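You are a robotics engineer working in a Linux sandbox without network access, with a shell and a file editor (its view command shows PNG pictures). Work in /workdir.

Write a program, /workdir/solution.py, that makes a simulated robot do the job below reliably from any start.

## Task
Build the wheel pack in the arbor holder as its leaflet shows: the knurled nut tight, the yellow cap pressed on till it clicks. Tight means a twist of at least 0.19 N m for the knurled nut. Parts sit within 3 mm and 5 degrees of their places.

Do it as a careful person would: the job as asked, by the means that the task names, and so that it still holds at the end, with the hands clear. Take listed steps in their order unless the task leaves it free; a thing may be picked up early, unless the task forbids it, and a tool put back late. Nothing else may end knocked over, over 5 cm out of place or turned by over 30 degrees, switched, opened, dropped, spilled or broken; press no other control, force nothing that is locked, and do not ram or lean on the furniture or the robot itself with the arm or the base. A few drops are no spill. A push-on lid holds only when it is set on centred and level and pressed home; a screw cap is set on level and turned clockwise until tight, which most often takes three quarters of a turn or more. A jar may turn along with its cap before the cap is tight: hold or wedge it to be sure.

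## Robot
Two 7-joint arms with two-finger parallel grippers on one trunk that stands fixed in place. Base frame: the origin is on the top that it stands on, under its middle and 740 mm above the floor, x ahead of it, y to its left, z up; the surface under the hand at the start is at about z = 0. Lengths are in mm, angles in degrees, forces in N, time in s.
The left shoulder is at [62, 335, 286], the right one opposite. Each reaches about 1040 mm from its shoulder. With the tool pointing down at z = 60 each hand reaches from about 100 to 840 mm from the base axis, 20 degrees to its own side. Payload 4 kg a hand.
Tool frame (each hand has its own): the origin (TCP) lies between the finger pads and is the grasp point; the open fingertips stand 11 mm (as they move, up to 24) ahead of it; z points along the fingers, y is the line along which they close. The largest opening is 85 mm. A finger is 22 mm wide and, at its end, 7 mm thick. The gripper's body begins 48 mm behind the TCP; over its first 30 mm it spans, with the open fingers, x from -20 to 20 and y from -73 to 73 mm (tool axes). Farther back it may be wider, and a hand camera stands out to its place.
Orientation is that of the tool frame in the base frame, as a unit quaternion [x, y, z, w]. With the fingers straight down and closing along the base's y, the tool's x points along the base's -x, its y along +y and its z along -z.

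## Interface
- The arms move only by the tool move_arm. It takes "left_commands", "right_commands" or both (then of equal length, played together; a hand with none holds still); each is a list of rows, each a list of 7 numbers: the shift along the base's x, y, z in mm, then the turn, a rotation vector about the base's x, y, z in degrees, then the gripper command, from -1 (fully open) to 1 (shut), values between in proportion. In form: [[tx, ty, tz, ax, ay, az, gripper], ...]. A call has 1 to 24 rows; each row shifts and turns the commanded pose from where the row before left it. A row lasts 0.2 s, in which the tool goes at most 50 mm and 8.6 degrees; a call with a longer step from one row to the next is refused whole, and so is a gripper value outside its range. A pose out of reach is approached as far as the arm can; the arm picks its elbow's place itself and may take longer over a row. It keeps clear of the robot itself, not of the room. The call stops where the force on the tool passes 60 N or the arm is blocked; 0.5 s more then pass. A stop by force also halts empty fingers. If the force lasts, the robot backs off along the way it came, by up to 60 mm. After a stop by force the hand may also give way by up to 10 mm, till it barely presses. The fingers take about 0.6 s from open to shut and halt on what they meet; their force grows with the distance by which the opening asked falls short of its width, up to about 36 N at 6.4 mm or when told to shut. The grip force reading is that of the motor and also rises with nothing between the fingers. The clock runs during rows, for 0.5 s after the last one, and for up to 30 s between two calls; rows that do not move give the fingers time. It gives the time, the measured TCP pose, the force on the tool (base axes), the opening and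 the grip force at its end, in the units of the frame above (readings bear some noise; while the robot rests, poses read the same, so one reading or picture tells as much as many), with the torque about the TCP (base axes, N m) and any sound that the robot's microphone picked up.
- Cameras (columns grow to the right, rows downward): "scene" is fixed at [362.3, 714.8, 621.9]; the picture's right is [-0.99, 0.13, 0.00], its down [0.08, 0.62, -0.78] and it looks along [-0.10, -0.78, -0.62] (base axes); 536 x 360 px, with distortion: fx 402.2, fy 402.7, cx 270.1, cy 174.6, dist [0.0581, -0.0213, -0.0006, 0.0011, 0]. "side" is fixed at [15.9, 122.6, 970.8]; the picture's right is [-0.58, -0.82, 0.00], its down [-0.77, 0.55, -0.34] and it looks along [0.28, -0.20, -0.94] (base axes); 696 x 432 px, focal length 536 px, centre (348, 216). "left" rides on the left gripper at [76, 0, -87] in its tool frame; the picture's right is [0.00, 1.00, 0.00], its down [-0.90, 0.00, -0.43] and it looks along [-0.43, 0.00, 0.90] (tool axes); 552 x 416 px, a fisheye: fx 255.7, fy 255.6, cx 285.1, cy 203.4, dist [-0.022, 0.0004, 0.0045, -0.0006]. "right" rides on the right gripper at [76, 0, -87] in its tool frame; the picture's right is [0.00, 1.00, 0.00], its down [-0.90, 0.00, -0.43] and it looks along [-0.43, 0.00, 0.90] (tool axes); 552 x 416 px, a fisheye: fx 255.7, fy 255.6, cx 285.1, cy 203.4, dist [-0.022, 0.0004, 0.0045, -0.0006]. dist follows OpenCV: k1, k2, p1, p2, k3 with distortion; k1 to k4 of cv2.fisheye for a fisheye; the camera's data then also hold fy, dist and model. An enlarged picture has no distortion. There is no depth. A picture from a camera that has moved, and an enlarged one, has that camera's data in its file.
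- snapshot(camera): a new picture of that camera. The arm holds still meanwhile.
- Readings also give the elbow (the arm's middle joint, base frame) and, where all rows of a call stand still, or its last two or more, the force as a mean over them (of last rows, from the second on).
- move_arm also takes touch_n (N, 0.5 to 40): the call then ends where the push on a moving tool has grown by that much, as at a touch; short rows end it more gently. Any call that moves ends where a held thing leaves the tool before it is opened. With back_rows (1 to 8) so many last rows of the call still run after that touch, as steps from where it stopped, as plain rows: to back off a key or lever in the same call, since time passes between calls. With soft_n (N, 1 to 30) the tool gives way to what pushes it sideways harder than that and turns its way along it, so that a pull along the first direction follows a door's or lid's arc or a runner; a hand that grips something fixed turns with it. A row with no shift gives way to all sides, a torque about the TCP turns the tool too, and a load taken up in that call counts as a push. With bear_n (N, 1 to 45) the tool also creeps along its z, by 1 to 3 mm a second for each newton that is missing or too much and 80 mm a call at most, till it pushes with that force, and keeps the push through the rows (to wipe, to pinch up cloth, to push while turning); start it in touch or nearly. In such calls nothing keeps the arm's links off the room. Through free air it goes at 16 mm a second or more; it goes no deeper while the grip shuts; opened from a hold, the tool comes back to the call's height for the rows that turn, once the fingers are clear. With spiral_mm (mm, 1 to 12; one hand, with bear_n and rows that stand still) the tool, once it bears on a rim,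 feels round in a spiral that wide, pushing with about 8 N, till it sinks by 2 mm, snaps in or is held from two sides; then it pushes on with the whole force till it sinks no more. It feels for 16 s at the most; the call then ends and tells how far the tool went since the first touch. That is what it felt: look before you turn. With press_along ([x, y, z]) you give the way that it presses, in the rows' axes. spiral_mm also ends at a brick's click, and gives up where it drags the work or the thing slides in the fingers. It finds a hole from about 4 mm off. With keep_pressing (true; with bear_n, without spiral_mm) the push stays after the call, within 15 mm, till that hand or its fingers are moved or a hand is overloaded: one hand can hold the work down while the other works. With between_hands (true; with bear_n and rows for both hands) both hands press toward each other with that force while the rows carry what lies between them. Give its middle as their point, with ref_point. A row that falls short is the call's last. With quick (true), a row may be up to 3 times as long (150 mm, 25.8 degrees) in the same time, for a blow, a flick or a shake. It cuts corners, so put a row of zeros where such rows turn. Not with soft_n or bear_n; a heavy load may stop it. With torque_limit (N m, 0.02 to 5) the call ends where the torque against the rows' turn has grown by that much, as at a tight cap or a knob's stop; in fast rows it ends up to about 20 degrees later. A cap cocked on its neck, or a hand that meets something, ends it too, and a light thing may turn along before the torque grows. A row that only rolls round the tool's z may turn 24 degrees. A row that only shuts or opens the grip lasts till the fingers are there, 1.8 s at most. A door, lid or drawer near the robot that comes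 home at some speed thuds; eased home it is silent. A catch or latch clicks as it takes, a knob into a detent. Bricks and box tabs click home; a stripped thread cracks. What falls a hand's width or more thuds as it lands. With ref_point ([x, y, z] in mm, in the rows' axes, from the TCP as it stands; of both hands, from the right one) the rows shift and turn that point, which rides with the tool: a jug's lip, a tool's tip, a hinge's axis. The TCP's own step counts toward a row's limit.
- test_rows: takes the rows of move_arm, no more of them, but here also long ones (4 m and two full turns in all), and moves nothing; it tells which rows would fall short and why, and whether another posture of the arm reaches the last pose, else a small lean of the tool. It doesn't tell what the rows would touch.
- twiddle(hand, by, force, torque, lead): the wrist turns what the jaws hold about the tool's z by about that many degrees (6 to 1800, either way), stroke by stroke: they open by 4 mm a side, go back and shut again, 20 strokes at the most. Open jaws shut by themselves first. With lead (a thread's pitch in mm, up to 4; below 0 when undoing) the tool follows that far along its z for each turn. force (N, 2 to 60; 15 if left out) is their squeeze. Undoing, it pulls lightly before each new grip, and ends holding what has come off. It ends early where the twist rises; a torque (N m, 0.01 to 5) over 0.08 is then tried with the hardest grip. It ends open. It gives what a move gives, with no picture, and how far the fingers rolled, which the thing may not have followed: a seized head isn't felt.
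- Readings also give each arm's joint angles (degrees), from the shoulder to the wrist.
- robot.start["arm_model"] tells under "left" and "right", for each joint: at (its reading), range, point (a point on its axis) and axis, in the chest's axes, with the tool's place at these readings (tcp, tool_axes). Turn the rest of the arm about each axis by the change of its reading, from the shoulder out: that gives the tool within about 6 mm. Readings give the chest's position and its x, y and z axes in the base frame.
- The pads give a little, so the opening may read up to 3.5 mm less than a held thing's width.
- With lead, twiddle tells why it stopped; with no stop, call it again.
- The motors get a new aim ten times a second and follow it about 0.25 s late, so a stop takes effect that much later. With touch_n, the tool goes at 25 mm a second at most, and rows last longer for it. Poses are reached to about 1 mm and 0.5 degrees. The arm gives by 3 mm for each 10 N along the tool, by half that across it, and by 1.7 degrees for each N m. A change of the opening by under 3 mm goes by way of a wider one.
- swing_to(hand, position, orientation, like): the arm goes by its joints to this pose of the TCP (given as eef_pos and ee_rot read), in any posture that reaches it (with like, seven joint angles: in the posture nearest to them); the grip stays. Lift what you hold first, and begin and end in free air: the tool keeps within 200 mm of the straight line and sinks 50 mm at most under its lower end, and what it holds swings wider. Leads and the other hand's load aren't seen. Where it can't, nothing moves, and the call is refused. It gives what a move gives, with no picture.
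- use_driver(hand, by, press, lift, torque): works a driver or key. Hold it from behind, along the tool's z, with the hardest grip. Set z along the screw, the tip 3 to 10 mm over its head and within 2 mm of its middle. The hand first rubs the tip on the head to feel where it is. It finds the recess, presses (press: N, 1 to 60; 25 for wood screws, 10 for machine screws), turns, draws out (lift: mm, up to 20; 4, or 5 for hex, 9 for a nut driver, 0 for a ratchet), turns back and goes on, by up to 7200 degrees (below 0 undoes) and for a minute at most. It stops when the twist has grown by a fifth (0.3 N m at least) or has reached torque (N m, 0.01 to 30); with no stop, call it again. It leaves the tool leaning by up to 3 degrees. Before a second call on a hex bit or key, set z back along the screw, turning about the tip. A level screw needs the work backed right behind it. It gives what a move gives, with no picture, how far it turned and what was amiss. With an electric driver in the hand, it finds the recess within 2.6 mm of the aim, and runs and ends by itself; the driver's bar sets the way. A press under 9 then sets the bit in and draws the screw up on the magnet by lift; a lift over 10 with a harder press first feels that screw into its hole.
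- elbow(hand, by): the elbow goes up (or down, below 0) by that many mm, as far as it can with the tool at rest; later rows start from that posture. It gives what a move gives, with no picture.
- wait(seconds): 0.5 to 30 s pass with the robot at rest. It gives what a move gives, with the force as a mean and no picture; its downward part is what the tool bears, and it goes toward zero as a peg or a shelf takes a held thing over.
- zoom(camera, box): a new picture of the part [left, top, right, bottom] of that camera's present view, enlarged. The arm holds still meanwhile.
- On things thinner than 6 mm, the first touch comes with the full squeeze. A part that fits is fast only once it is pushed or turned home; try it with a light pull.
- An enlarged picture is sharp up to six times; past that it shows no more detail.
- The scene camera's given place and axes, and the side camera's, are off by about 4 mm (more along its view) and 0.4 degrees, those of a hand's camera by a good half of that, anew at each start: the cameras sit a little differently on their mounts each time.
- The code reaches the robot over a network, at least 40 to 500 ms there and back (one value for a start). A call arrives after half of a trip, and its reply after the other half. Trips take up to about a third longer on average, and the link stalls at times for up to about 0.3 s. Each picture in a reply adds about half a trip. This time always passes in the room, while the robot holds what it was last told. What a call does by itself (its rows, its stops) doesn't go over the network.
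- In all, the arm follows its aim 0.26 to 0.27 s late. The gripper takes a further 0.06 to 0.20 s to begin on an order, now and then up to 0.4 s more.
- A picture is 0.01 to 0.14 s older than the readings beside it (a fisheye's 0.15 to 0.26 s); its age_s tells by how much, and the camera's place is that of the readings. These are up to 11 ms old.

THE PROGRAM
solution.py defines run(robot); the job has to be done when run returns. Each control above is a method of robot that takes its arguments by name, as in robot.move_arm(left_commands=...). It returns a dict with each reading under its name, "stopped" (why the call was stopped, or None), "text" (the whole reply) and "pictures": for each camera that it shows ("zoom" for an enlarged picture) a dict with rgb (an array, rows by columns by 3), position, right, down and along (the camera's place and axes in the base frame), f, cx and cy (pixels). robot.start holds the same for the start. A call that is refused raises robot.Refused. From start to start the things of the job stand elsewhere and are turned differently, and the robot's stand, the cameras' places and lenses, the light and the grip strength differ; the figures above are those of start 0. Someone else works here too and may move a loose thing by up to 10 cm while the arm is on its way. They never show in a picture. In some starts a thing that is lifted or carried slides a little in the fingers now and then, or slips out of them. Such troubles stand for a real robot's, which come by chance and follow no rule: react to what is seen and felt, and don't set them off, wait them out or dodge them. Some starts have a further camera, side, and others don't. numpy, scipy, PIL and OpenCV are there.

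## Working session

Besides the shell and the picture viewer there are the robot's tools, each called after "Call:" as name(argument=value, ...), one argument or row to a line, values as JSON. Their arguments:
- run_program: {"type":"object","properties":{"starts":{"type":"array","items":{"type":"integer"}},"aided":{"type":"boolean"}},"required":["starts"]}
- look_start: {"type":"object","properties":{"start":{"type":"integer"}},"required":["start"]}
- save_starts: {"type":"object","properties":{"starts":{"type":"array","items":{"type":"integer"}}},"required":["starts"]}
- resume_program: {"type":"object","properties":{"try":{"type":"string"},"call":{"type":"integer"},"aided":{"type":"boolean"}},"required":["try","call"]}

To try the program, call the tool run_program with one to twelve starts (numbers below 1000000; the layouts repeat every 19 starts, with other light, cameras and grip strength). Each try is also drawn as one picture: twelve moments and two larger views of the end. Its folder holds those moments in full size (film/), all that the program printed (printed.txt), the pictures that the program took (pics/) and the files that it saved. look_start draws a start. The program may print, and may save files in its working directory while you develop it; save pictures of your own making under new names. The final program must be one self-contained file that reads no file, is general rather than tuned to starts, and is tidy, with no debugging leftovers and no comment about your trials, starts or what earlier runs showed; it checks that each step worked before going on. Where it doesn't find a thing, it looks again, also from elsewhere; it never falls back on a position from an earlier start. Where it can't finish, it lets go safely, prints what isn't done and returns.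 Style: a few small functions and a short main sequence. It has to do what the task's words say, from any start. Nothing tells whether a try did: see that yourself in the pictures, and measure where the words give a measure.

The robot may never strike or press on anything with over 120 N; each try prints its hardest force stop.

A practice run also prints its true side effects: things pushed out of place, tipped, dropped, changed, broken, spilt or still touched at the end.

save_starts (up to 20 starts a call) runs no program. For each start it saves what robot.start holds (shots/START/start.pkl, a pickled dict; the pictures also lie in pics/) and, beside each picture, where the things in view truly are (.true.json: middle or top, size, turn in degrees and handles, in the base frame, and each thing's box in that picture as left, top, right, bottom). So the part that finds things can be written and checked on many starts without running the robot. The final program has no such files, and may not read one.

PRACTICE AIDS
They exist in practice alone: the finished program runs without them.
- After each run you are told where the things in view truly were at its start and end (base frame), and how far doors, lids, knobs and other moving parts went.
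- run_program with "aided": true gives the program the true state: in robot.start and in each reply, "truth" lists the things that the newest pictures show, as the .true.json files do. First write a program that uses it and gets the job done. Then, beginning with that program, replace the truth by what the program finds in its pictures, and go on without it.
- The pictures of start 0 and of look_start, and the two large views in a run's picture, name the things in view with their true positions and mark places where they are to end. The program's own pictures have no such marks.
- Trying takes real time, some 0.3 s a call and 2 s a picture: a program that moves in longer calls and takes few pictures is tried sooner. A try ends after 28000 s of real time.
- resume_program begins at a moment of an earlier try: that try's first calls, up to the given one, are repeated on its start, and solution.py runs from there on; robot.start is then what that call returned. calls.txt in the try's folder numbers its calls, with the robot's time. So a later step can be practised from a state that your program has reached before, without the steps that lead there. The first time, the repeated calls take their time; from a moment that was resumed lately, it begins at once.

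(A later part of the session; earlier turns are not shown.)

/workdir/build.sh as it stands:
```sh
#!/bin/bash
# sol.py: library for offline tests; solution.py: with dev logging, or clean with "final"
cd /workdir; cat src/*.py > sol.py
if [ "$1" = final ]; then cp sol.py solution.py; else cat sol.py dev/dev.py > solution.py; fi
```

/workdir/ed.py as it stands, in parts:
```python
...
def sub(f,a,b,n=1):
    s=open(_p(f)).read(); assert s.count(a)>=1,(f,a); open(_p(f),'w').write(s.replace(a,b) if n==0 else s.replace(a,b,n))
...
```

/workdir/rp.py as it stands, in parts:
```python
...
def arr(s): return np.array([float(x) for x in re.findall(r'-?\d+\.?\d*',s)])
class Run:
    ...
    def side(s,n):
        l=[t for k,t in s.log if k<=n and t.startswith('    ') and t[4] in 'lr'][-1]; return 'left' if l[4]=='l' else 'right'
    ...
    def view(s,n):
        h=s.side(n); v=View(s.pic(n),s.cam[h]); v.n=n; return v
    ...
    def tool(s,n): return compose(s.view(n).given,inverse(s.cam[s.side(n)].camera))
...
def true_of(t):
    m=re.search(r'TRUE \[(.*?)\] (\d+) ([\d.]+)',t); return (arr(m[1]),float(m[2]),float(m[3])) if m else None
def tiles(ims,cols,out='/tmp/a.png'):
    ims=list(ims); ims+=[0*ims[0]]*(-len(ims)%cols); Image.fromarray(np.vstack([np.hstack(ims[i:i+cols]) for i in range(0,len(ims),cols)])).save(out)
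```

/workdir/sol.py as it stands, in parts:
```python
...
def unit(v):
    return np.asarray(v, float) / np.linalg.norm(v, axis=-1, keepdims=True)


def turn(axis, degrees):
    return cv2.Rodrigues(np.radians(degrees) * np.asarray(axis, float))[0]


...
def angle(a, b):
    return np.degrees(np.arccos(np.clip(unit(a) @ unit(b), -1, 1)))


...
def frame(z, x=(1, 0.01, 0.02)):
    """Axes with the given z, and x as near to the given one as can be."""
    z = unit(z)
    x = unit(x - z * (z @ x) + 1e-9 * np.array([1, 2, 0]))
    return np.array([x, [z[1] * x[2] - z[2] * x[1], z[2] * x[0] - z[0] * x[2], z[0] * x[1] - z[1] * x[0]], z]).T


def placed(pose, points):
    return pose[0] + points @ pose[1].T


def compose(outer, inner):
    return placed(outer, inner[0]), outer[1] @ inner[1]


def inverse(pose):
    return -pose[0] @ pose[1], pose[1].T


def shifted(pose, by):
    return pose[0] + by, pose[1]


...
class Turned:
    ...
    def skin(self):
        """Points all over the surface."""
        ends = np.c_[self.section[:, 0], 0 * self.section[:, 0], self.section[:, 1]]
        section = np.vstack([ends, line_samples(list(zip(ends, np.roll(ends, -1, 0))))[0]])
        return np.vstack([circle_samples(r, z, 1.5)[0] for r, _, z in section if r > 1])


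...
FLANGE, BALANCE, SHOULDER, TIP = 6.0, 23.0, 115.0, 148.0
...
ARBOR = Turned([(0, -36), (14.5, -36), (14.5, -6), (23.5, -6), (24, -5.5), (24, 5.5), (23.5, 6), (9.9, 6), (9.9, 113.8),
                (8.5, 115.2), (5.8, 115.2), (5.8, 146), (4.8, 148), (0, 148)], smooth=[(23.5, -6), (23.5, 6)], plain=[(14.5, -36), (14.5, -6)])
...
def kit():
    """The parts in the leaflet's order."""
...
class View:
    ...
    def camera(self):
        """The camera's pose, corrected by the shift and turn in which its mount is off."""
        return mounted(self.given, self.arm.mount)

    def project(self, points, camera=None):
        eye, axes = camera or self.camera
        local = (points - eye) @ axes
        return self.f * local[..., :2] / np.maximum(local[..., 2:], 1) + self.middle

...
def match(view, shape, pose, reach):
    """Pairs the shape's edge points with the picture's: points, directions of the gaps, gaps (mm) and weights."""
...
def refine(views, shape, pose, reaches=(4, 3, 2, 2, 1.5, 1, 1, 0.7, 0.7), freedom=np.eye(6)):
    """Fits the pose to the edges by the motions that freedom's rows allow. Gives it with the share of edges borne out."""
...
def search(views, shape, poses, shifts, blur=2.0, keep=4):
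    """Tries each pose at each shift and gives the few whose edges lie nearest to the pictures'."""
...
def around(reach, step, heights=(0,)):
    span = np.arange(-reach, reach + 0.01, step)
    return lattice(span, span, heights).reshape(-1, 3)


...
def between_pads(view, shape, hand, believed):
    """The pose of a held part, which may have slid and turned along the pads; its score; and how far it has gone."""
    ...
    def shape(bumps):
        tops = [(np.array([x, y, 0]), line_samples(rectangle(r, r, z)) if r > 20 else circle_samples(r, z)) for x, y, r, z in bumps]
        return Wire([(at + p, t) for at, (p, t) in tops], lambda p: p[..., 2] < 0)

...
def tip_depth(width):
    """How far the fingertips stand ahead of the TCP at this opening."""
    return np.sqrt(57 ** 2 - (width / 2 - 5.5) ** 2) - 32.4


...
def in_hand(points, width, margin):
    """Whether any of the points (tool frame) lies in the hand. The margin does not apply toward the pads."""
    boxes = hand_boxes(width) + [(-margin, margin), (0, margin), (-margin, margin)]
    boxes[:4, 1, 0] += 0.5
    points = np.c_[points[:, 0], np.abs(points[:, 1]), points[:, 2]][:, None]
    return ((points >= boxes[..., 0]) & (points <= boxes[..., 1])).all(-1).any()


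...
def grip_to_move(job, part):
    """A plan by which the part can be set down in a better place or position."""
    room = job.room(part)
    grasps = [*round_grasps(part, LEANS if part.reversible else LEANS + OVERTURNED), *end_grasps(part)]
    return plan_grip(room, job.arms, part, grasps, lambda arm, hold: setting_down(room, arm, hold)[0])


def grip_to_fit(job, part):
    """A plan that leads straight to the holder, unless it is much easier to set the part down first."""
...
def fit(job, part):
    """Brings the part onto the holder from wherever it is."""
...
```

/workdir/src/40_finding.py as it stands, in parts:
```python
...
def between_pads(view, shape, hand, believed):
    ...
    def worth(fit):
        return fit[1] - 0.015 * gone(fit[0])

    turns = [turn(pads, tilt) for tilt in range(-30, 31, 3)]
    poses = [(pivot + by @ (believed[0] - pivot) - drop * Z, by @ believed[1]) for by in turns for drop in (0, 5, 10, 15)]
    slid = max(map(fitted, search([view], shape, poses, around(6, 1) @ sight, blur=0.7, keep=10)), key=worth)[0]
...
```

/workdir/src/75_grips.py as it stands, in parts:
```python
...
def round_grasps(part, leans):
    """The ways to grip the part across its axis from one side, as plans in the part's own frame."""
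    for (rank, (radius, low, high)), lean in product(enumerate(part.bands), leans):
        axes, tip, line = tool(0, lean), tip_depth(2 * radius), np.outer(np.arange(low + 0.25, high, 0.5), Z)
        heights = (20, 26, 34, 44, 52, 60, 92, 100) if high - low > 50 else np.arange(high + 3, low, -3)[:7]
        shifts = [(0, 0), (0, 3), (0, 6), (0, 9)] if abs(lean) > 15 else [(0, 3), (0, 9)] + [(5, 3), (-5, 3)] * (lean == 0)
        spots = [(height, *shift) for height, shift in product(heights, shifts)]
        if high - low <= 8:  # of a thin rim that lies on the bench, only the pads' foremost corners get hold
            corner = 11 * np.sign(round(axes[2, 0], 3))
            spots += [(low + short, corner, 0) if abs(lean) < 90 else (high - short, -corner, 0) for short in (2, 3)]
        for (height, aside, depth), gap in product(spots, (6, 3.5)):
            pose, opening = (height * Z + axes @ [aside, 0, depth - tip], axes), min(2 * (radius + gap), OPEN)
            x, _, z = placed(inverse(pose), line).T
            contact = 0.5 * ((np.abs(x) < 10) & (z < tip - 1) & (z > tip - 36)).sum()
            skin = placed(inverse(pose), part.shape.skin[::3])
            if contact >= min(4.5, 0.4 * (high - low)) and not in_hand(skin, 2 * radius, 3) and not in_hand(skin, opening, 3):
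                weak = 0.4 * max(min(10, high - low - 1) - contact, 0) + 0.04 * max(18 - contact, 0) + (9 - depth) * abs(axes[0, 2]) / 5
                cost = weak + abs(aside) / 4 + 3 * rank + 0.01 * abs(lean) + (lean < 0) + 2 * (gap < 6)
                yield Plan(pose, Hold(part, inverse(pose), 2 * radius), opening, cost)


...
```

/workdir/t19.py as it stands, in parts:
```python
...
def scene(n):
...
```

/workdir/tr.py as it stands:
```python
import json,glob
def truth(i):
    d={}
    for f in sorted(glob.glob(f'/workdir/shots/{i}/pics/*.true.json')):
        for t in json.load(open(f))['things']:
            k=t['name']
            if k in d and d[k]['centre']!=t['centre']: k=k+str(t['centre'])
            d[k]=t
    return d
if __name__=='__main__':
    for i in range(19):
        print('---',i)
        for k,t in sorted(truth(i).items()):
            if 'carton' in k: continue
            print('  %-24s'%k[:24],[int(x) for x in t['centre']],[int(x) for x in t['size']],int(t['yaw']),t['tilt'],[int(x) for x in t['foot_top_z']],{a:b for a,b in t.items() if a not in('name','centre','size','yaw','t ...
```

View /tmp/a.png

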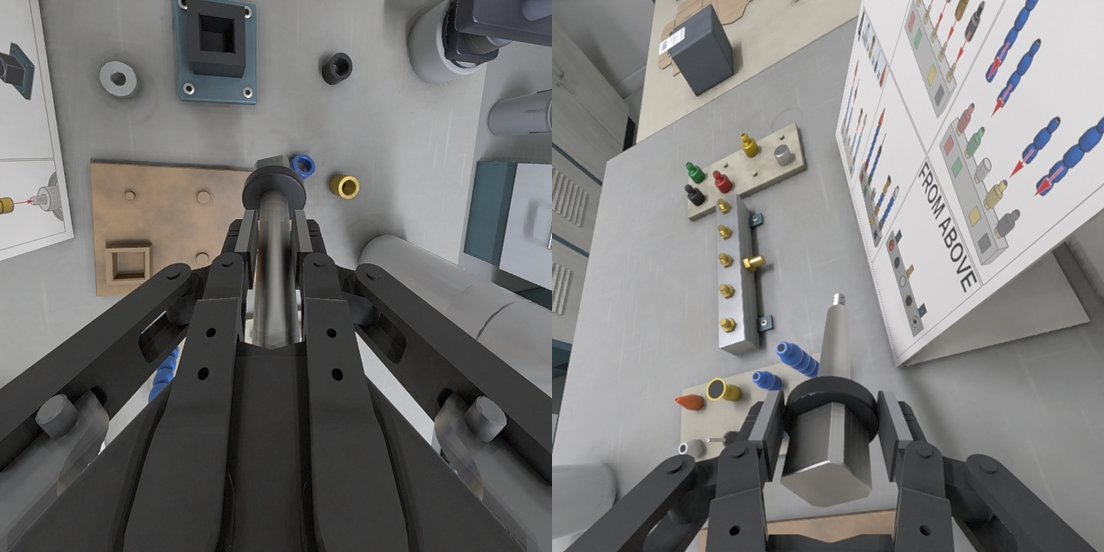

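```bash
cd /workdir && cat > t48.py <<'E'
from rp import *
import time
K={p.name:p for p in kit()}
ims=[]
def pads_wide(view, shape, hand, believed, rng, step=3):
    pads, sight = hand[1][:, 1], frame(believed[0] - view.camera[0]).T
    pivot = placed(hand, 12 * Z)
    free = np.vstack([np.c_[sight[:2], np.zeros((2, 3))], np.r_[0, 0, 0, pads]])
    def fitted(pose, freedom=free): return refine([view], shape, pose, (2, 1.5, 1, 1, 0.7, 0.5, 0.5), freedom)
    turns = [turn(pads, tilt) for tilt in range(-rng, rng+1, step)]
    poses = [(pivot + by @ (believed[0] - pivot) - drop * Z, by @ believed[1]) for by in turns for drop in (0, 5, 10, 15)]
    fits=list(map(fitted, search([view], shape, poses, around(9, 1) @ sight, blur=0.7, keep=14)))
    for p,s in fits: print('   ',placed(inverse(hand),p[0]), round(np.degrees(np.arctan2(*( (hand[1].T@p[1][:,2])[[0,2]]*[1,-1])))), round(s,2))
    slid=max(fits,key=lambda f:f[1])[0]
    return max((fitted(shifted(slid, depth * unit(slid[0] - view.camera[0]))) for depth in np.arange(-15, 15.1, 1.5)), key=lambda f:f[1])
for r,k,lean,tcp in (('024_start57',213,-75,(22.2,-8.1,40.3)),('024_start64',182,140,(-6.9,12,-10.5))):
    R=Run(r); v=R.view(k); tl=R.tool(k)
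    ax=np.array([np.sin(np.radians(lean)),0,-np.cos(np.radians(lean))])
    r_=np.hypot(tcp[0],tcp[1])
    best=None
    for sg in (1,-1):
        pose=(np.array([sg*r_,0,tcp[2]]),tool(0,lean)); h=inverse(pose)
        if abs(h[0][1])<1e-6 and (best is None or (h[0]+tcp[2]*h[1][:,2])[2]>best[0]): best=((h[0]+tcp[2]*h[1][:,2])[2],h)
    h=best[1]; print(r,h[0],h[1][:,2])
    b=compose(tl,h)
    p,s,c=between_pads(v,ARBOR,tl,b); print('now',s,c)
    t0=time.time(); q,s2=pads_wide(v,ARBOR,tl,b,90); print('wide',s2,placed(inverse(tl),q[0]),tl[1].T@q[1][:,2]*100,time.time()-t0)
    for pose in (b,p,q):
        im=(255*(np.clip(v.rgb,0,255)/255)**0.7).astype(np.uint8)
        pp,_,g,w=match(v,ARBOR,pose,0.6)
        for x,kk in zip(v.project(pp),w): cv2.circle(im,(int(x[0]*4),int(x[1]*4)),5,(0,255,0) if kk>0.3 else (255,0,255),-1,shift=2)
        ims.append(im[100:520,130:450])
tiles(ims,3)
E
python3 t48.py
```

```text
024_start57 [32.8 -0.  33.3] [-1.   0.  -0.3]
now 0.16967086338489032 1.4165578599959865
    [ 21.7   0.  -18.6] -157 0.45
    [ 20.7   0.1 -13.8] -157 0.45
    [20.8  0.2 -8.7] -155 0.5
    [17.   0.1 -4.9] -156 0.44
    [-4.5 -1.5 66.1] -9 0.38
    [-4.7 -1.5 66.5] -8 0.39
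    [-4.9 -1.4 66.7] -8 0.39
    [30.3 -9.7 -6.2] -160 0.11
    [-3.  -1.4 66.1] -19 0.37
    [-6.4 -1.6 66.5] 0 0.29
    [ 34.  -10.1   5.2] -147 0.16
    [-6.  -1.5 66.6] -3 0.3
    [ 9.4  0.5 -8.3] -160 0.23
    [34.9 -8.9 -9.7] -158 0.38
wide 0.522954805319566 [ 26.4  -1.7 -15.9] [-42.6  -0.   90.5] 0.22711849212646484
024_start64 [-3.9  0.  16.9] [0.6 0.  0.8]
now 0.14731548186657392 1.6292968686183564
    [-4.1  1.7 10.9] -146 0.07
    [-18.2   7.4  12.8] -151 0.15
    [-18.6   7.3  12.9] -153 0.15
    [-21.3   7.8  16.8] -153 0.12
    [-14.9   5.5   9.3] -151 0.12
    [-7.2 -0.5 22.7] -171 0.28
    [-19.8   7.9  17.6] -151 0.1
    [-12.5   6.2   5.5] -154 0.09
    [-13.8   7.5  15.8] -148 0.16
    [-5.1  0.1 19.3] -172 0.32
    [-7.4 -0.6 22.9] -170 0.28
    [-10.5   4.7   6.7] -150 0.14
    [-3.3 -0.8 14.4] -169 0.31
    [-5.  -0.  18.8] -171 0.31
wide 0.3224420745530078 [-5.8  0.  20.6] [-14.2  -0.   99. ] 0.22539472579956055
```

View /tmp/a.png

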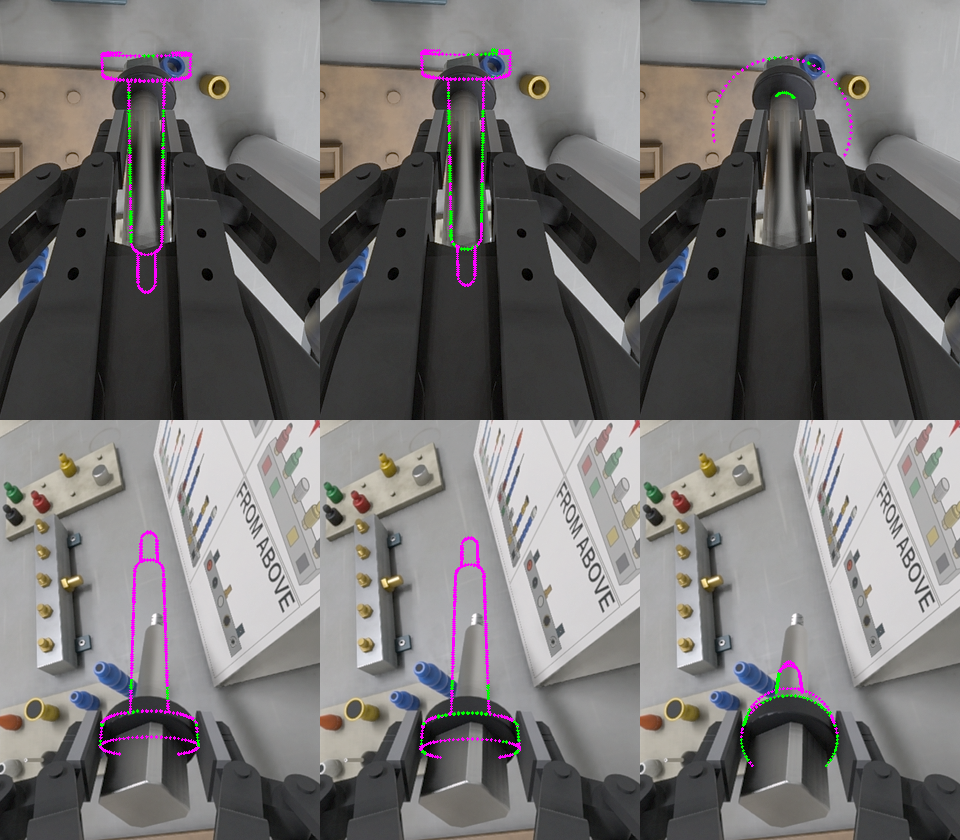

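```bash
cd /workdir && cat t19.py; grep -h "plan arbor\|^.*hold .*TRUE" runs/02[0-4]*/log.txt /dev/null | head -0; for d in runs/019* runs/02[0-4]_*; do s=${d##*start}; echo "== $d L$((s%19))"; awk '/===== fit blue/{exit} /inspect arbor|plan arbor|\] hold |FAILED|TWIST drop/{print}' $d/log.txt | cut -c1-190 | awk '/inspect arbor/{i=$0; p=""; next} /plan arbor/{p=$0; next} {if(i!=""){print i; print p; i=""}; print}' | head -8; done 2>/dev/null | grep -v "^$" | cut -c1-175 | grep -B1 -A4 "tilt 9[0-9]\.\|tilt [5-8][0-9]\." | head -150
```

```text
# offline planner test on data/scene_N.pkl
from sol import *
import pickle,time,sys,types
from tr import truth
np.set_printoptions(suppress=True,precision=1,linewidth=200)
TN={'arbor':'wheel arbor','wide wheel':'wide grinding wheel','narrow wheel':'narrow grinding wheel','cup wheel':'cup grinding wheel','yellow cap':'thread cap'}
def scene(n):
    S=pickle.load(open(f'data/scene_{n}.pkl','rb')); st=pickle.load(open(f'shots/{n%19}/start.pkl','rb'))
    job=Job(types.SimpleNamespace(start=st)); job.holder=S['holder']; job.ground=job.heights=S['H'].astype(np.float32); T=truth(n%19)
    for a in job.arms: a.holder=job.holder
    for p,pose in zip(job.parts,S['poses']):
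        t=T.get(TN.get(p.name,p.name)); p.pose=pose
        if t and p.name!='arbor' and (pose is None or np.linalg.norm(pose[0]-t['centre'])>9): p.pose=np.array(t['centre'],float),turn(Y,t['tilt'])
        if p.name=='arbor' and t['tilt']==0: p.pose=pose[0],turn(Z,t['yaw'])
    return job
def lean(pl): return np.degrees(np.arctan2(pl.hold.pose[1][0,2],-pl.hold.pose[1][2,2]))
def aside(job,p,pl):
    c,low=setting_down(job.room(p),pl.arm,pl.hold); p.pose=compose(low,pl.hold.pose); return f'{p.name[:3]} MOVE {pl.arm.side[0]}{lean(pl):.0f} w{pl.hold.width:.0f} c{pl.cost:.0f} to {angle(p.pose[1][:,2],Z):.0f} -> '
if __name__=='__main__':
  for n in map(int,sys.argv[1:]):
    job=scene(n); o=f'{n%19:2d} '; t0=time.time(); tm=0
    for p in job.parts:
        for q in job.parts[2:] if len(job.stack)<2 else []:
            if walled_in(job,q): pl=grip_to_move(job,q); o+=aside(job,q,pl) if pl else q.name+' STUCK '
        for k in range(3):
            t=time.time(); pl=grip_to_fit(job,p); tm=max(tm,time.time()-t)
            if pl is None: o+=f'{p.name[:3]} NONE | '; break
            c,low=fitting(job.room(p,*job.stack),job.stack,pl.arm,pl.hold)
            if pl.direct:
                o+=f'{p.name[:3]} {pl.arm.side[0]}{lean(pl):.0f} c{pl.cost:.0f} f{compose(low,pl.hold.pose)[0][2]-p.seat:.0f} | '; job.arms.sort(key=lambda a:a is not pl.arm); break
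            o+=aside(job,p,pl)
        p.pose=on_holder(job.arms[0],p,0); p.fitted=True
    print(o,f'{time.time()-t0:.0f}s max {tm:.0f}s',flush=True)
== runs/019_start19 L0
[98 229s] inspect arbor 0.57 0.57 [286.9 215.2  23.5] tilt 90.9 yaw 2.2 TRUE [287.0, 215.0, 23.0] 91 0.0
[98 229s] plan arbor left cost 7.6 lean -75 tcp [19.5 -7.1 39.5] open 31.8 z [-14. -28. -95.] x [  5. -96.  27.] 3.3s
[115 274s] hold [16.8  0.  56. ] axis [-61.3   0.  -79. ] score 0.52 change 16.9 [287.5 211.8 177.8] tilt 54.3 yaw 39.2 TRUE [288.0, 211.0, 181.0] 54 24.0
[120 286s] hold [16.5  0.  55.9] axis [-60.2  -0.  -79.8] score 0.53 change 0.7 [314.4  40.  153.6] tilt 1.0 yaw 0.2 TRUE [313.0, 37.0, 154.0] 2 14.0
[136 314s] hold [16.4  0.  55.8] axis [-59.9  -0.  -80.1] score 0.51 change 0.3 [314.8  40.4 154. ] tilt 0.4 yaw 0.1 TRUE [314.0, 38.0, 154.0] 1 13.0
[150 357s] insert FAILED the arbor does not go on
[150 357s] fit FAILED the arbor does not go on
--
== runs/019_start32 L13
[97 235s] inspect arbor 0.53 0.53 [543.4 251.4  17.2] tilt 97.1 yaw 1.4 TRUE [545.0, 250.0, 17.0] 97 4.0
[97 235s] plan arbor left cost 9.1 lean -110 tcp [ 10.1 -17.4  26.7] open 31.8 z [ 19. -33. -92.] x [-98.   0. -20.] 5.7s
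[111 282s] measure_hold FAILED the arbor slipped out
[111 282s] pick FAILED the arbor slipped out
[111 282s] fit FAILED the arbor slipped out
[148 378s] inspect arbor 0.60 0.60 [548.8 217.4  17.1] tilt 97.1 yaw 7.4 TRUE [550.0, 216.0, 17.0] 97 78.0
[148 378s] plan arbor left cost 13.4 lean -100 tcp [ 18.3 -10.6  22.3] open 31.8 z [ 16. -71. -69.] x [-98. -22.   0.] 5.4s
[162 434s] hold [25.3  0.  18. ] axis [-98.7  -0.   16.1] score 0.57 change 1.2 [550.  216.5 166.9] tilt 96.8 yaw 74.5 TRUE [550.0, 217.0, 168.0] 97 81.0
== runs/020_start42 L4
[95 216s] inspect arbor 0.58 0.58 [530.4 249.2  92.1] tilt 0.1 yaw 78.0 TRUE [531.0, 249.0, 92.0] 0 78.0
[95 216s] plan arbor left cost 0.8 lean -0 tcp [  0.   -0.  107.4] open 31.8 z [  -0.    0. -100.] x [-79. -62.   0.] 1.8s
[112 258s] measure_hold FAILED the arbor slipped out
--
== runs/020_start44 L6
[96 205s] inspect arbor 0.50 0.50 [351.8 287.8  23.1] tilt 90.8 yaw 0.3 TRUE [352.0, 288.0, 23.0] 91 0.0
[96 205s] plan arbor right cost 11.4 lean 100 tcp [-13.2   7.6  -2.7] open 60 z [ -5.  16. -99.] x [ 3. 99. 16.] 4.5s
[111 249s] hold [-0.7 -0.  15. ] axis [98.  -0.  19.8] score 0.70 change 1.1 [352.2 287.9 170.9] tilt 92.5 yaw 2.6 TRUE [352.0, 288.0, 172.0] 91 1.0
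[111 249s] fit FAILED the arbor needs another grip
[125 290s] inspect arbor 0.60 0.60 [134.6 184.9  17.2] tilt 97.4 yaw 11.5 TRUE [134.0, 185.0, 17.0] 97 12.0
[125 290s] plan arbor right cost 5.9 lean 80 tcp [-9.8 11.6 28.7] open 31.8 z [ 29.  29. -91.] x [-96.   5. -29.] 2.2s
[141 331s] hold [-24.9  -0.   20.4] axis [ 98.3   0.  -18.1] score 0.42 change 0.4 [133.7 187.1 166.6] tilt 97.1 yaw 11.1 TRUE [133.0, 187.0, 167.0] 97 11.0
[147 344s] hold [-24.7   0.   20.5] axis [ 98.2   0.  -19.1] score 0.43 change 0.3 [ 363.6 -108.2  156.1] tilt 0.5 yaw 0.2 TRUE [363.0, -108.0, 156.0] 0 0.0
== runs/020_start45 L7
[95 201s] inspect arbor 0.58 0.59 [511.1 401.4  17.4] tilt 97.1 yaw 2.7 TRUE [510.0, 401.0, 17.0] 97 2.0
[95 201s] plan arbor right cost 12.0 lean 140 tcp [-5.2  6.2 -3.6] open 60 z [ -4.  68. -73.] x [10. 73. 68.] 5.0s
[110 245s] hold [-5.6 -0.   9.9] axis [21.2  0.  97.7] score 0.56 change 10.6 [507.1 392.2 139.3] tilt 124.6 yaw 21.2 TRUE [507.0, 392.0, 141.0] 125 17.0
[110 245s] fit FAILED the arbor needs another grip
[127 302s] inspect arbor 0.55 0.55 [ 474.8 -394.    17.3] tilt 97.0 yaw 4.4 TRUE [474.0, -395.0, 17.0] 97 5.0
[127 302s] plan arbor right cost 4.1 lean 90 tcp [-7.7 13.4 34. ] open 31.8 z [  0.  12. -99.] x [  1. -99. -12.] 1.9s
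[142 339s] hold [-33.6   0.   15.8] axis [100.    0.    0.9] score 0.45 change 0.6 [ 474.6 -396.2  166. ] tilt 97.3 yaw 4.6 TRUE [474.0, -396.0, 167.0] 97 5.0
[147 358s] hold [-33.5   0.   15.9] axis [100.    0.    1.4] score 0.36 change 0.4 [364.6  -8.1 154.6] tilt 0.6 yaw 0.3 TRUE [365.0, -9.0, 154.0] 0 88.0
== runs/020_start46 L8
[23 52s] locate_holder FAILED the holder was not found
[45 90s] locate_holder FAILED the holder was not found
--
[110 242s] hold [ 4.8 -0.  20.7] axis [  -0.    0. -100.] score 0.67 change 0.5 [421.5  -2.4 249. ] tilt 1.2 yaw 0.8 TRUE [422.0, -3.0, 249.0] 0 15.0
[124 281s] inspect arbor 0.55 0.54 [531.1 399.4  17.9] tilt 96.5 yaw 24.1 TRUE [531.0, 399.0, 17.0] 97 24.0
[124 281s] plan arbor left cost 11.5 lean -75 tcp [  3.6 -20.4  49.5] open 31.8 z [ 27. -29. -92.] x [ 31. -88.  36.] 4.3s
[139 321s] hold [43.  -0.  32.1] axis [-97.    0.  -24.5] score 0.53 change 1.0 [530.7 399.9 167.6] tilt 97.4 yaw 24.4 TRUE [531.0, 400.0, 168.0] 97 24.0
[139 321s] bring_over FAILED the arbor needs another grip
[139 321s] insert FAILED the arbor needs another grip
[139 321s] fit FAILED the arbor needs another grip
[151 358s] inspect arbor 0.47 0.47 [191.1   1.9  91.6] tilt 0.4 yaw 19.8 TRUE [191.0, 2.0, 92.0] 0 20.0
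--
== runs/023_start38 L0
[96 194s] inspect arbor 0.43 0.42 [287.3 215.1  23.9] tilt 90.2 yaw 0.4 TRUE [287.0, 215.0, 23.0] 91 0.0
[96 194s] plan arbor left cost 9.1 lean -75 tcp [22.2 -8.1 40.3] open 31.8 z [-23. -26. -94.] x [  6. -97.  25.] 8.0s
[111 229s] measure_hold FAILED the arbor slipped out
[111 229s] pick FAILED the arbor slipped out
[111 229s] fit FAILED the arbor slipped out
[146 290s] inspect arbor 0.52 0.52 [279.1 245.7  29.9] tilt 97.1 yaw 19.4 TRUE [279.0, 246.0, 29.0] 97 83.0
[146 290s] plan arbor left cost 5.9 lean 56 tcp [-12.6   2.2  34.6] open 31.8 z [-13. -65. -75.] x [  2.  76. -65.] 6.8s
[161 321s] hold [-21.2  -0.   30.6] axis [ 83.    0.  -55.7] score 0.43 change 0.6 [277.4 244.8 166.5] tilt 97.1 yaw 19.7 TRUE [278.0, 245.0, 166.0] 97 83.0
== runs/023_start40 L2
[93 203s] inspect arbor 0.53 0.53 [309.5 238.8 103.5] tilt 0.3 yaw 20.7 TRUE [309.0, 239.0, 104.0] 0 21.0
[93 203s] plan arbor left cost 0.8 lean 15 tcp [ -4.   -0.  114.9] open 31.8 z [ -9.  24. -97.] x [-34.  90.  26.] 4.5s
[107 238s] hold [-26.9  -0.  112. ] axis [ 26.3   0.  -96.5] score 0.46 change 0.8 [310.  239.2 241.7] tilt 0.4 yaw 20.7 TRUE [310.0, 239.0, 242.0] 0 21.0
--
[178 375s] hold [ 0.6 -0.  16.3] axis [  -0.    0. -100.] score 0.68 change 1.1 [ 286.7 -107.5  244.8] tilt 0.3 yaw 10.4 TRUE [287.0, -108.0, 245.0] 1 87.0
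[195 431s] inspect arbor 0.59 0.59 [287.2 214.8  23.2] tilt 90.9 yaw 1.7 TRUE [287.0, 215.0, 23.0] 91 0.0
[195 431s] plan arbor left cost 9.6 lean -75 tcp [22.2 -8.1 40.3] open 31.8 z [-23. -27. -93.] x [  7. -96.  27.] 3.3s
[213 472s] measure_hold FAILED the arbor does not show clearly in the fingers
[213 472s] pick FAILED the arbor does not show clearly in the fingers
[213 472s] fit FAILED the arbor does not show clearly in the fingers
--
== runs/024_start63 L6
[95 227s] inspect arbor 0.52 0.52 [351.9 287.7  22.1] tilt 91.1 yaw 1.0 TRUE [352.0, 287.0, 23.0] 91 0.0
[95 227s] plan arbor right cost 11.3 lean 100 tcp [-13.2   7.6  -2.7] open 60 z [  1.  15. -99.] x [ 1. 99. 15.] 14.7s
[109 276s] hold [-0.1  0.  15.7] axis [98.   0.  19.9] score 0.42 change 0.6 [355.  287.4 171.2] tilt 92.6 yaw 3.2 TRUE [354.0, 288.0, 173.0] 91 1.0
[109 276s] fit FAILED the arbor needs another grip
[110 279s] TWIST drop arbor [313.9 110.9 203.9]
[126 327s] inspect FAILED the arbor is not where it was seen 0.02 0.00
[126 327s] pick FAILED the arbor is not where it was seen
--
== runs/024_start64 L7
[95 203s] inspect arbor 0.55 0.56 [509.1 400.6  18.8] tilt 97.1 yaw 2.5 TRUE [510.0, 401.0, 17.0] 97 2.0
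[95 203s] plan arbor right cost 11.2 lean 140 tcp [-6.4  7.6 -5.9] open 60 z [ -4.  68. -73.] x [11. 73. 68.] 7.6s
[111 252s] hold [-3.7 -0.  10.8] axis [64.3  0.  76.6] score 0.64 change 0.3 [510.3 400.7 167.4] tilt 97.1 yaw 2.2 TRUE [510.0, 402.0, 166.0] 97 2.0
[111 252s] fit FAILED the arbor needs another grip
[111 252s] TWIST drop arbor [507.9 345.2 174.3]
[129 301s] inspect FAILED the arbor is not where it was seen 0.00 0.00
[129 301s] pick FAILED the arbor is not where it was seen
```

```bash
cd /workdir && cat > t49.py <<'E'
# arbor grips per layout: alternatives
from t19 import *
def info(p,pl):
    h=pl.hold; tip=tip_depth(h.width); band=p.bands[0 if h.width<30 else 1]
    x,_,z=placed(h.pose,np.outer(np.arange(band[1]+.25,band[2],.5),Z)).T
    m=(np.abs(x)<10)&(z<tip-1)&(z>tip-36); contact=.5*m.sum(); deep=(tip-z[m]).mean()
    mid=placed(pl.pose,np.array([x[m].mean(),0,z[m].mean()]))
    lever=np.linalg.norm((mid-placed(p.pose,BALANCE*Z))[:2])
    return f'{pl.arm.side[0]} lean {lean(pl):.0f} w{h.width:.0f} cost {pl.cost:.1f} contact {contact:.0f} deep {deep:.1f} lever {lever:.0f} open {pl.opening:.0f} {"direct" if pl.direct else ""}'
for n in map(int,sys.argv[1:]):
    job=scene(n); p=job.parts[0]
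    if angle(p.pose[1][:,2],Z)<10: continue
    t=time.time(); a=grip_to_fit(job,p); b=grip_to_move(job,p)
    print(n%19,p.pose[0],f'{angle(p.pose[1][:,2],Z):.0f}','FIT',info(p,a),'| MOVE',info(p,b),f'{time.time()-t:.0f}s',flush=True)
E
(python3 t49.py 19 20 21 22 23 24 25 26 27 28 > /tmp/o1 &  python3 t49.py 29 30 31 32 33 34 35 36 37 > /tmp/o2; wait); cat /tmp/o1 /tmp/o2
```

```text
0 [291.7 159.9  24.6] 92 FIT l lean 80 w20 cost 5.8 contact 20 deep 3.0 lever 11 open 32  | MOVE l lean 80 w20 cost 5.8 contact 20 deep 3.0 lever 11 open 32  14s
6 [349.8 231.7  23.4] 91 FIT l lean 110 w48 cost 11.5 contact 12 deep 7.0 lever 23 open 60  | MOVE l lean 110 w48 cost 11.5 contact 12 deep 7.0 lever 23 open 60  19s
7 [507.4 346.7  22.5] 97 FIT l lean -75 w20 cost 36.4 contact 6 deep 1.9 lever 84 open 32 direct | MOVE l lean -75 w20 cost 36.2 contact 6 deep 1.9 lever 84 open 32  22s
11 [551.4 347.   23.8] 98 FIT l lean 70 w20 cost 6.4 contact 21 deep 6.0 lever 11 open 32 direct | MOVE l lean 70 w20 cost 3.2 contact 21 deep 6.0 lever 3 open 32  5s
13 [489.1 256.1  23.9] 97 FIT l lean -110 w20 cost 9.0 contact 16 deep 3.8 lever 9 open 32  | MOVE l lean -110 w20 cost 9.0 contact 16 deep 3.8 lever 9 open 32  19s
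```

```bash
cd /workdir && cat > t50.py <<'E'
# arbor in hand: wide search; believed = plan's hold
from rp import *
import time,sys
def new_pads(view, shape, hand, believed, width):
    pads, sight = hand[1][:, 1], frame(believed[0] - view.camera[0]).T
    pivot = placed(hand, 12 * Z) if shape is ARBOR else believed[0]
    across = np.c_[sight[:2], np.zeros((2, 3))]
    free = np.vstack([across, np.r_[0, 0, 0, pads]])
    def gone(pose):
        x, y, z = placed(pose, placed(inverse(believed), pivot)) - pivot
        return np.linalg.norm([x, y, max(z, -0.4 * z)]) + 0.3 * angle(pose[1][:, 2], believed[1][:, 2])
    def fitted(pose, freedom=free):
        return refine([view], shape, pose, (2, 1.5, 1, 1, 0.7, 0.5, 0.5), freedom)
    def worth(fit):
        return fit[1] - 0.015 * min(gone(fit[0]), CAP_)
    turns = [turn(pads, tilt) for tilt in range(-90, 91, 3)]
    turns = [by for by in turns if by[2,2] is not None and (angle(by@believed[1][:,2], believed[1][:,2]) < 31 or (by @ (placed(believed, BALANCE*Z) - pivot))[2] < (placed(believed, BALANCE*Z) - pivot)[2])]
    poses = [(pivot + by @ (believed[0] - pivot) - drop * Z, by @ believed[1]) for by in turns for drop in (0, 5, 10, 15)]
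    poses = [p for p in poses if not in_hand(placed(compose(inverse(hand), p), shape.skin[::9]), width + 4, -6)]
    slid = max(map(fitted, search([view], shape, poses, around(6, 1) @ sight, blur=0.7, keep=10)), key=worth)[0]
    slid = max((fitted(shifted(slid, depth * unit(slid[0] - view.camera[0]))) for depth in np.arange(-9, 9.1, 1.5)), key=worth)
    still = fitted(believed, free if shape is ARBOR else across)
    pose, score = slid if worth(slid) > worth(still) + 0.06 else still
    return pose, score, gone(pose)
CAP_=float(sys.argv[1]); ims=[]
for d in sorted(glob.glob('runs/019_*')+glob.glob('runs/02[0-4]_*')):
    try: R=Run(os.path.basename(d))
    except Exception as e: print(d,'skip',e); continue
    if R.file is None: continue
    plan=None
    for k,t in R.log:
        if t.startswith('plan ') and 'cost' in t: plan=t
        if t.startswith('gripped'): first=plan.startswith('plan arbor')
        if (t.startswith('hold ') or 'not show clearly' in t and t.startswith('measure')) and first and k in R.file:
            first=False
            lean=float(re.search(r'lean (-?\d+)',plan)[1]); tcp=arr(re.search(r'tcp \[(.*?)\]',plan)[1]); w=48 if 'open 60' in plan or 'open 55' in plan else 19.8
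            if abs(lean)<20 and len(sys.argv)<3: continue
            v=R.view(k); tl=R.tool(k); best=None
            for sg in (1,-1):
                h=inverse((np.array([sg*np.hypot(*tcp[:2]),0,tcp[2]]),tool(0,lean))); z=(h[0]+tcp[2]*h[1][:,2])[2]
                if best is None or z>best[0]: best=z,h
            b=compose(tl,best[1]); T=true_of(t); o=f'{R.name} {k} lean {lean:.0f} w{w}'
            for f in (between_pads,lambda *a:new_pads(*a,w)):
                p,s,c=f(v,ARBOR,tl,b); o+=f' | {s:.2f} c{c:.1f} tilt {angle(p[1][:,2],Z):.0f}'+(f' e {np.linalg.norm(placed(p,56*Z)-T[0]):.1f}' if T else '')
            print(o,T and T[1],flush=True)
            if c>5 or s<.3:
                im=(255*(np.clip(v.rgb,0,255)/255)**0.7).astype(np.uint8); pp,_,g,ww=match(v,ARBOR,p,0.6)
                for x,kk in zip(v.project(pp),ww): cv2.circle(im,(int(x[0]*4),int(x[1]*4)),5,(0,255,0) if kk>0.3 else (255,0,255),-1,shift=2)
                ims.append(im[100:520,130:450])
tiles(ims,4)
E
python3 t50.py 10
```

```text
019_start19 115 lean -75 w19.8 | 0.52 c16.9 tilt 54 e 3.3 | 0.53 c18.1 tilt 53 e 4.5 54.0
019_start32 162 lean -100 w19.8 | 0.58 c1.0 tilt 97 e 1.6 | 0.58 c1.0 tilt 97 e 1.6 97.0
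019_start32 191 lean -75 w19.8 | 0.39 c1.1 tilt 95 e 2.1 | 0.39 c1.1 tilt 95 e 2.1 97.0
020_start44 111 lean 100 w48 | 0.70 c1.3 tilt 92 e 1.2 | 0.70 c1.3 tilt 92 e 1.2 91.0
020_start44 141 lean 80 w19.8 | 0.46 c0.6 tilt 97 e 0.9 | 0.46 c0.6 tilt 97 e 0.9 97.0
020_start45 110 lean 140 w48 | 0.56 c10.5 tilt 124 e 1.5 | 0.56 c11.0 tilt 124 e 2.9 125.0
020_start45 142 lean 90 w19.8 | 0.45 c0.6 tilt 97 e 1.1 | 0.45 c0.6 tilt 97 e 1.1 97.0
runs/020_start46 skip list index out of range
021_start49 139 lean -75 w19.8 | 0.54 c0.8 tilt 97 e 0.7 | 0.54 c0.8 tilt 97 e 0.7 97.0
runs/023_start38 skip [Errno 2] No such file or directory: '/workdir/runs/023_start38/calls.txt'
runs/023_start53 skip [Errno 2] No such file or directory: '/workdir/runs/023_start53/calls.txt'
runs/023_start55 skip [Errno 2] No such file or directory: '/workdir/runs/023_start55/calls.txt'
024_start57 213 lean -75 w19.8 | 0.17 c1.4 tilt 92 | 0.39 c29.6 tilt 27 None
024_start57 275 lean -75 w19.8 | 0.42 c1.7 tilt 97 e 1.9 | 0.42 c1.7 tilt 97 e 1.9 97.0
024_start63 109 lean 100 w48 | 0.42 c0.7 tilt 93 e 2.1 | 0.42 c0.7 tilt 93 e 2.1 91.0
024_start63 180 lean 80 w19.8 | 0.38 c1.2 tilt 98 e 2.0 | 0.38 c1.2 tilt 98 e 2.0 97.0
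024_start64 111 lean 140 w48 | 0.64 c0.3 tilt 97 e 1.7 | 0.64 c0.3 tilt 97 e 1.7 97.0
024_start64 182 lean 140 w48 | 0.15 c1.6 tilt 99 | 0.15 c1.6 tilt 99 None
024_start64 214 lean 90 w19.8 | 0.44 c0.9 tilt 98 e 0.8 | 0.44 c0.9 tilt 98 e 0.8 97.0
024_start64 243 lean -75 w19.8 | 0.48 c0.3 tilt 96 e 1.4 | 0.48 c0.3 tilt 96 e 1.4 97.0
024_start72 333 lean 48 w19.8 | 0.36 c0.7 tilt 98 e 1.0 | 0.36 c0.7 tilt 98 e 1.0 98.0
```

View /tmp/a.png

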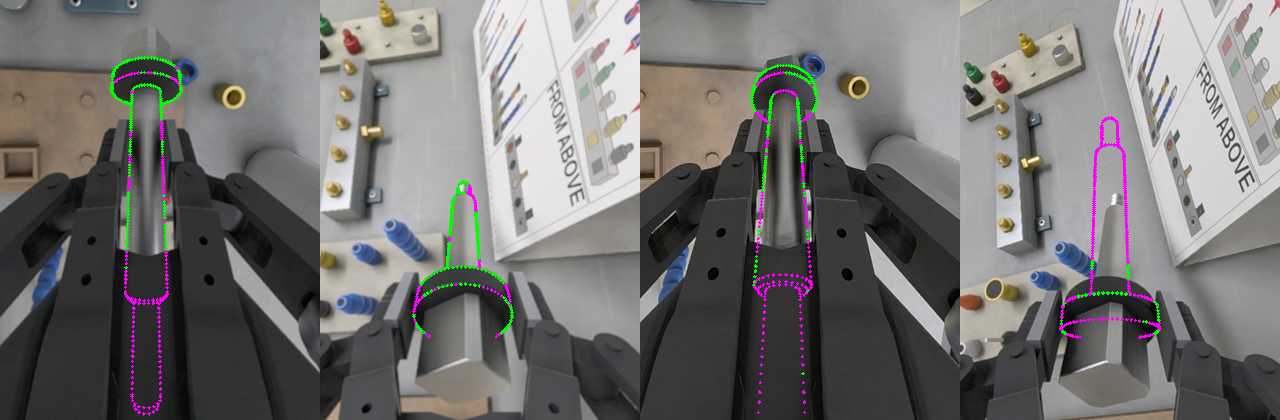

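```bash
cd /workdir && python3 - <<'E'
from ed import sub, between
sub('src/40_finding.py','''        return fit[1] - 0.015 * gone(fit[0])

    turns = [turn(pads, tilt) for tilt in range(-30, 31, 3)]
''','''        return fit[1] - 0.015 * min(gone(fit[0]), 10)

    def may_swing(by):
        lever = placed(believed, BALANCE * Z) - pivot
        return shape is ARBOR and (by @ lever)[2] < lever[2]

    turns = [turn(pads, tilt) for tilt in range(-90, 91, 3) if abs(tilt) <= 30 or may_swing(turn(pads, tilt))]
''')
sub('src/75_grips.py','''                cost = weak + abs(aside) / 4''','''                cost = weak * (3 if part.shape is ARBOR else 1) + abs(aside) / 4''')
E
./build.sh; python3 t50.py 10 | cut -c1-110; (python3 t49.py 19 25 26 > /tmp/o1 &  python3 t49.py 30 32 > /tmp/o2; wait); cat /tmp/o1 /tmp/o2
```

```text
019_start19 115 lean -75 w19.8 | 0.53 c18.1 tilt 53 e 4.5 | 0.53 c18.1 tilt 53 e 4.5 54.0
019_start32 162 lean -100 w19.8 | 0.58 c1.0 tilt 97 e 1.6 | 0.58 c1.0 tilt 97 e 1.6 97.0
019_start32 191 lean -75 w19.8 | 0.39 c1.1 tilt 95 e 2.1 | 0.39 c1.1 tilt 95 e 2.1 97.0
020_start44 111 lean 100 w48 | 0.70 c1.3 tilt 92 e 1.2 | 0.70 c1.3 tilt 92 e 1.2 91.0
020_start44 141 lean 80 w19.8 | 0.46 c0.6 tilt 97 e 0.9 | 0.46 c0.6 tilt 97 e 0.9 97.0
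020_start45 110 lean 140 w48 | 0.56 c11.0 tilt 124 e 2.9 | 0.56 c11.0 tilt 124 e 2.9 125.0
020_start45 142 lean 90 w19.8 | 0.45 c0.6 tilt 97 e 1.1 | 0.45 c0.6 tilt 97 e 1.1 97.0
runs/020_start46 skip list index out of range
021_start49 139 lean -75 w19.8 | 0.54 c0.8 tilt 97 e 0.7 | 0.54 c0.8 tilt 97 e 0.7 97.0
runs/023_start38 skip [Errno 2] No such file or directory: '/workdir/runs/023_start38/calls.txt'
runs/023_start53 skip [Errno 2] No such file or directory: '/workdir/runs/023_start53/calls.txt'
runs/023_start55 skip [Errno 2] No such file or directory: '/workdir/runs/023_start55/calls.txt'
024_start57 213 lean -75 w19.8 | 0.39 c29.6 tilt 27 | 0.39 c29.6 tilt 27 None
024_start57 275 lean -75 w19.8 | 0.42 c1.7 tilt 97 e 1.9 | 0.42 c1.7 tilt 97 e 1.9 97.0
024_start63 109 lean 100 w48 | 0.42 c0.7 tilt 93 e 2.1 | 0.42 c0.7 tilt 93 e 2.1 91.0
024_start63 180 lean 80 w19.8 | 0.38 c1.2 tilt 98 e 2.0 | 0.38 c1.2 tilt 98 e 2.0 97.0
024_start64 111 lean 140 w48 | 0.64 c0.3 tilt 97 e 1.7 | 0.64 c0.3 tilt 97 e 1.7 97.0
024_start64 182 lean 140 w48 | 0.15 c1.6 tilt 99 | 0.15 c1.6 tilt 99 None
024_start64 214 lean 90 w19.8 | 0.44 c0.9 tilt 98 e 0.8 | 0.44 c0.9 tilt 98 e 0.8 97.0
024_start64 243 lean -75 w19.8 | 0.48 c0.3 tilt 96 e 1.4 | 0.48 c0.3 tilt 96 e 1.4 97.0
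024_start72 333 lean 48 w19.8 | 0.36 c0.7 tilt 98 e 1.0 | 0.36 c0.7 tilt 98 e 1.0 98.0
0 [291.7 159.9  24.6] 92 FIT r lean 90 w20 cost 7.8 contact 20 deep 6.0 lever 3 open 32  | MOVE r lean 90 w20 cost 7.8 contact 20 deep 6.0 lever 3 open 32  13s
6 [349.8 231.7  23.4] 91 FIT l lean 110 w48 cost 13.1 contact 12 deep 7.0 lever 23 open 60  | MOVE l lean 110 w48 cost 13.1 contact 12 deep 7.0 lever 23 open 60  18s
7 [507.4 346.7  22.5] 97 FIT l lean -75 w20 cost 43.6 contact 6 deep 1.9 lever 84 open 32 direct | MOVE l lean -75 w20 cost 43.4 contact 6 deep 1.9 lever 84 open 32  22s
11 [551.4 347.   23.8] 98 FIT l lean 70 w20 cost 7.5 contact 21 deep 6.0 lever 11 open 32 direct | MOVE l lean 70 w20 cost 4.4 contact 21 deep 6.0 lever 3 open 32  5s
13 [489.1 256.1  23.9] 97 FIT r lean 110 w48 cost 10.8 contact 10 deep 10.8 lever 22 open 60  | MOVE r lean 110 w48 cost 10.8 contact 10 deep 10.8 lever 22 open 60  19s
```

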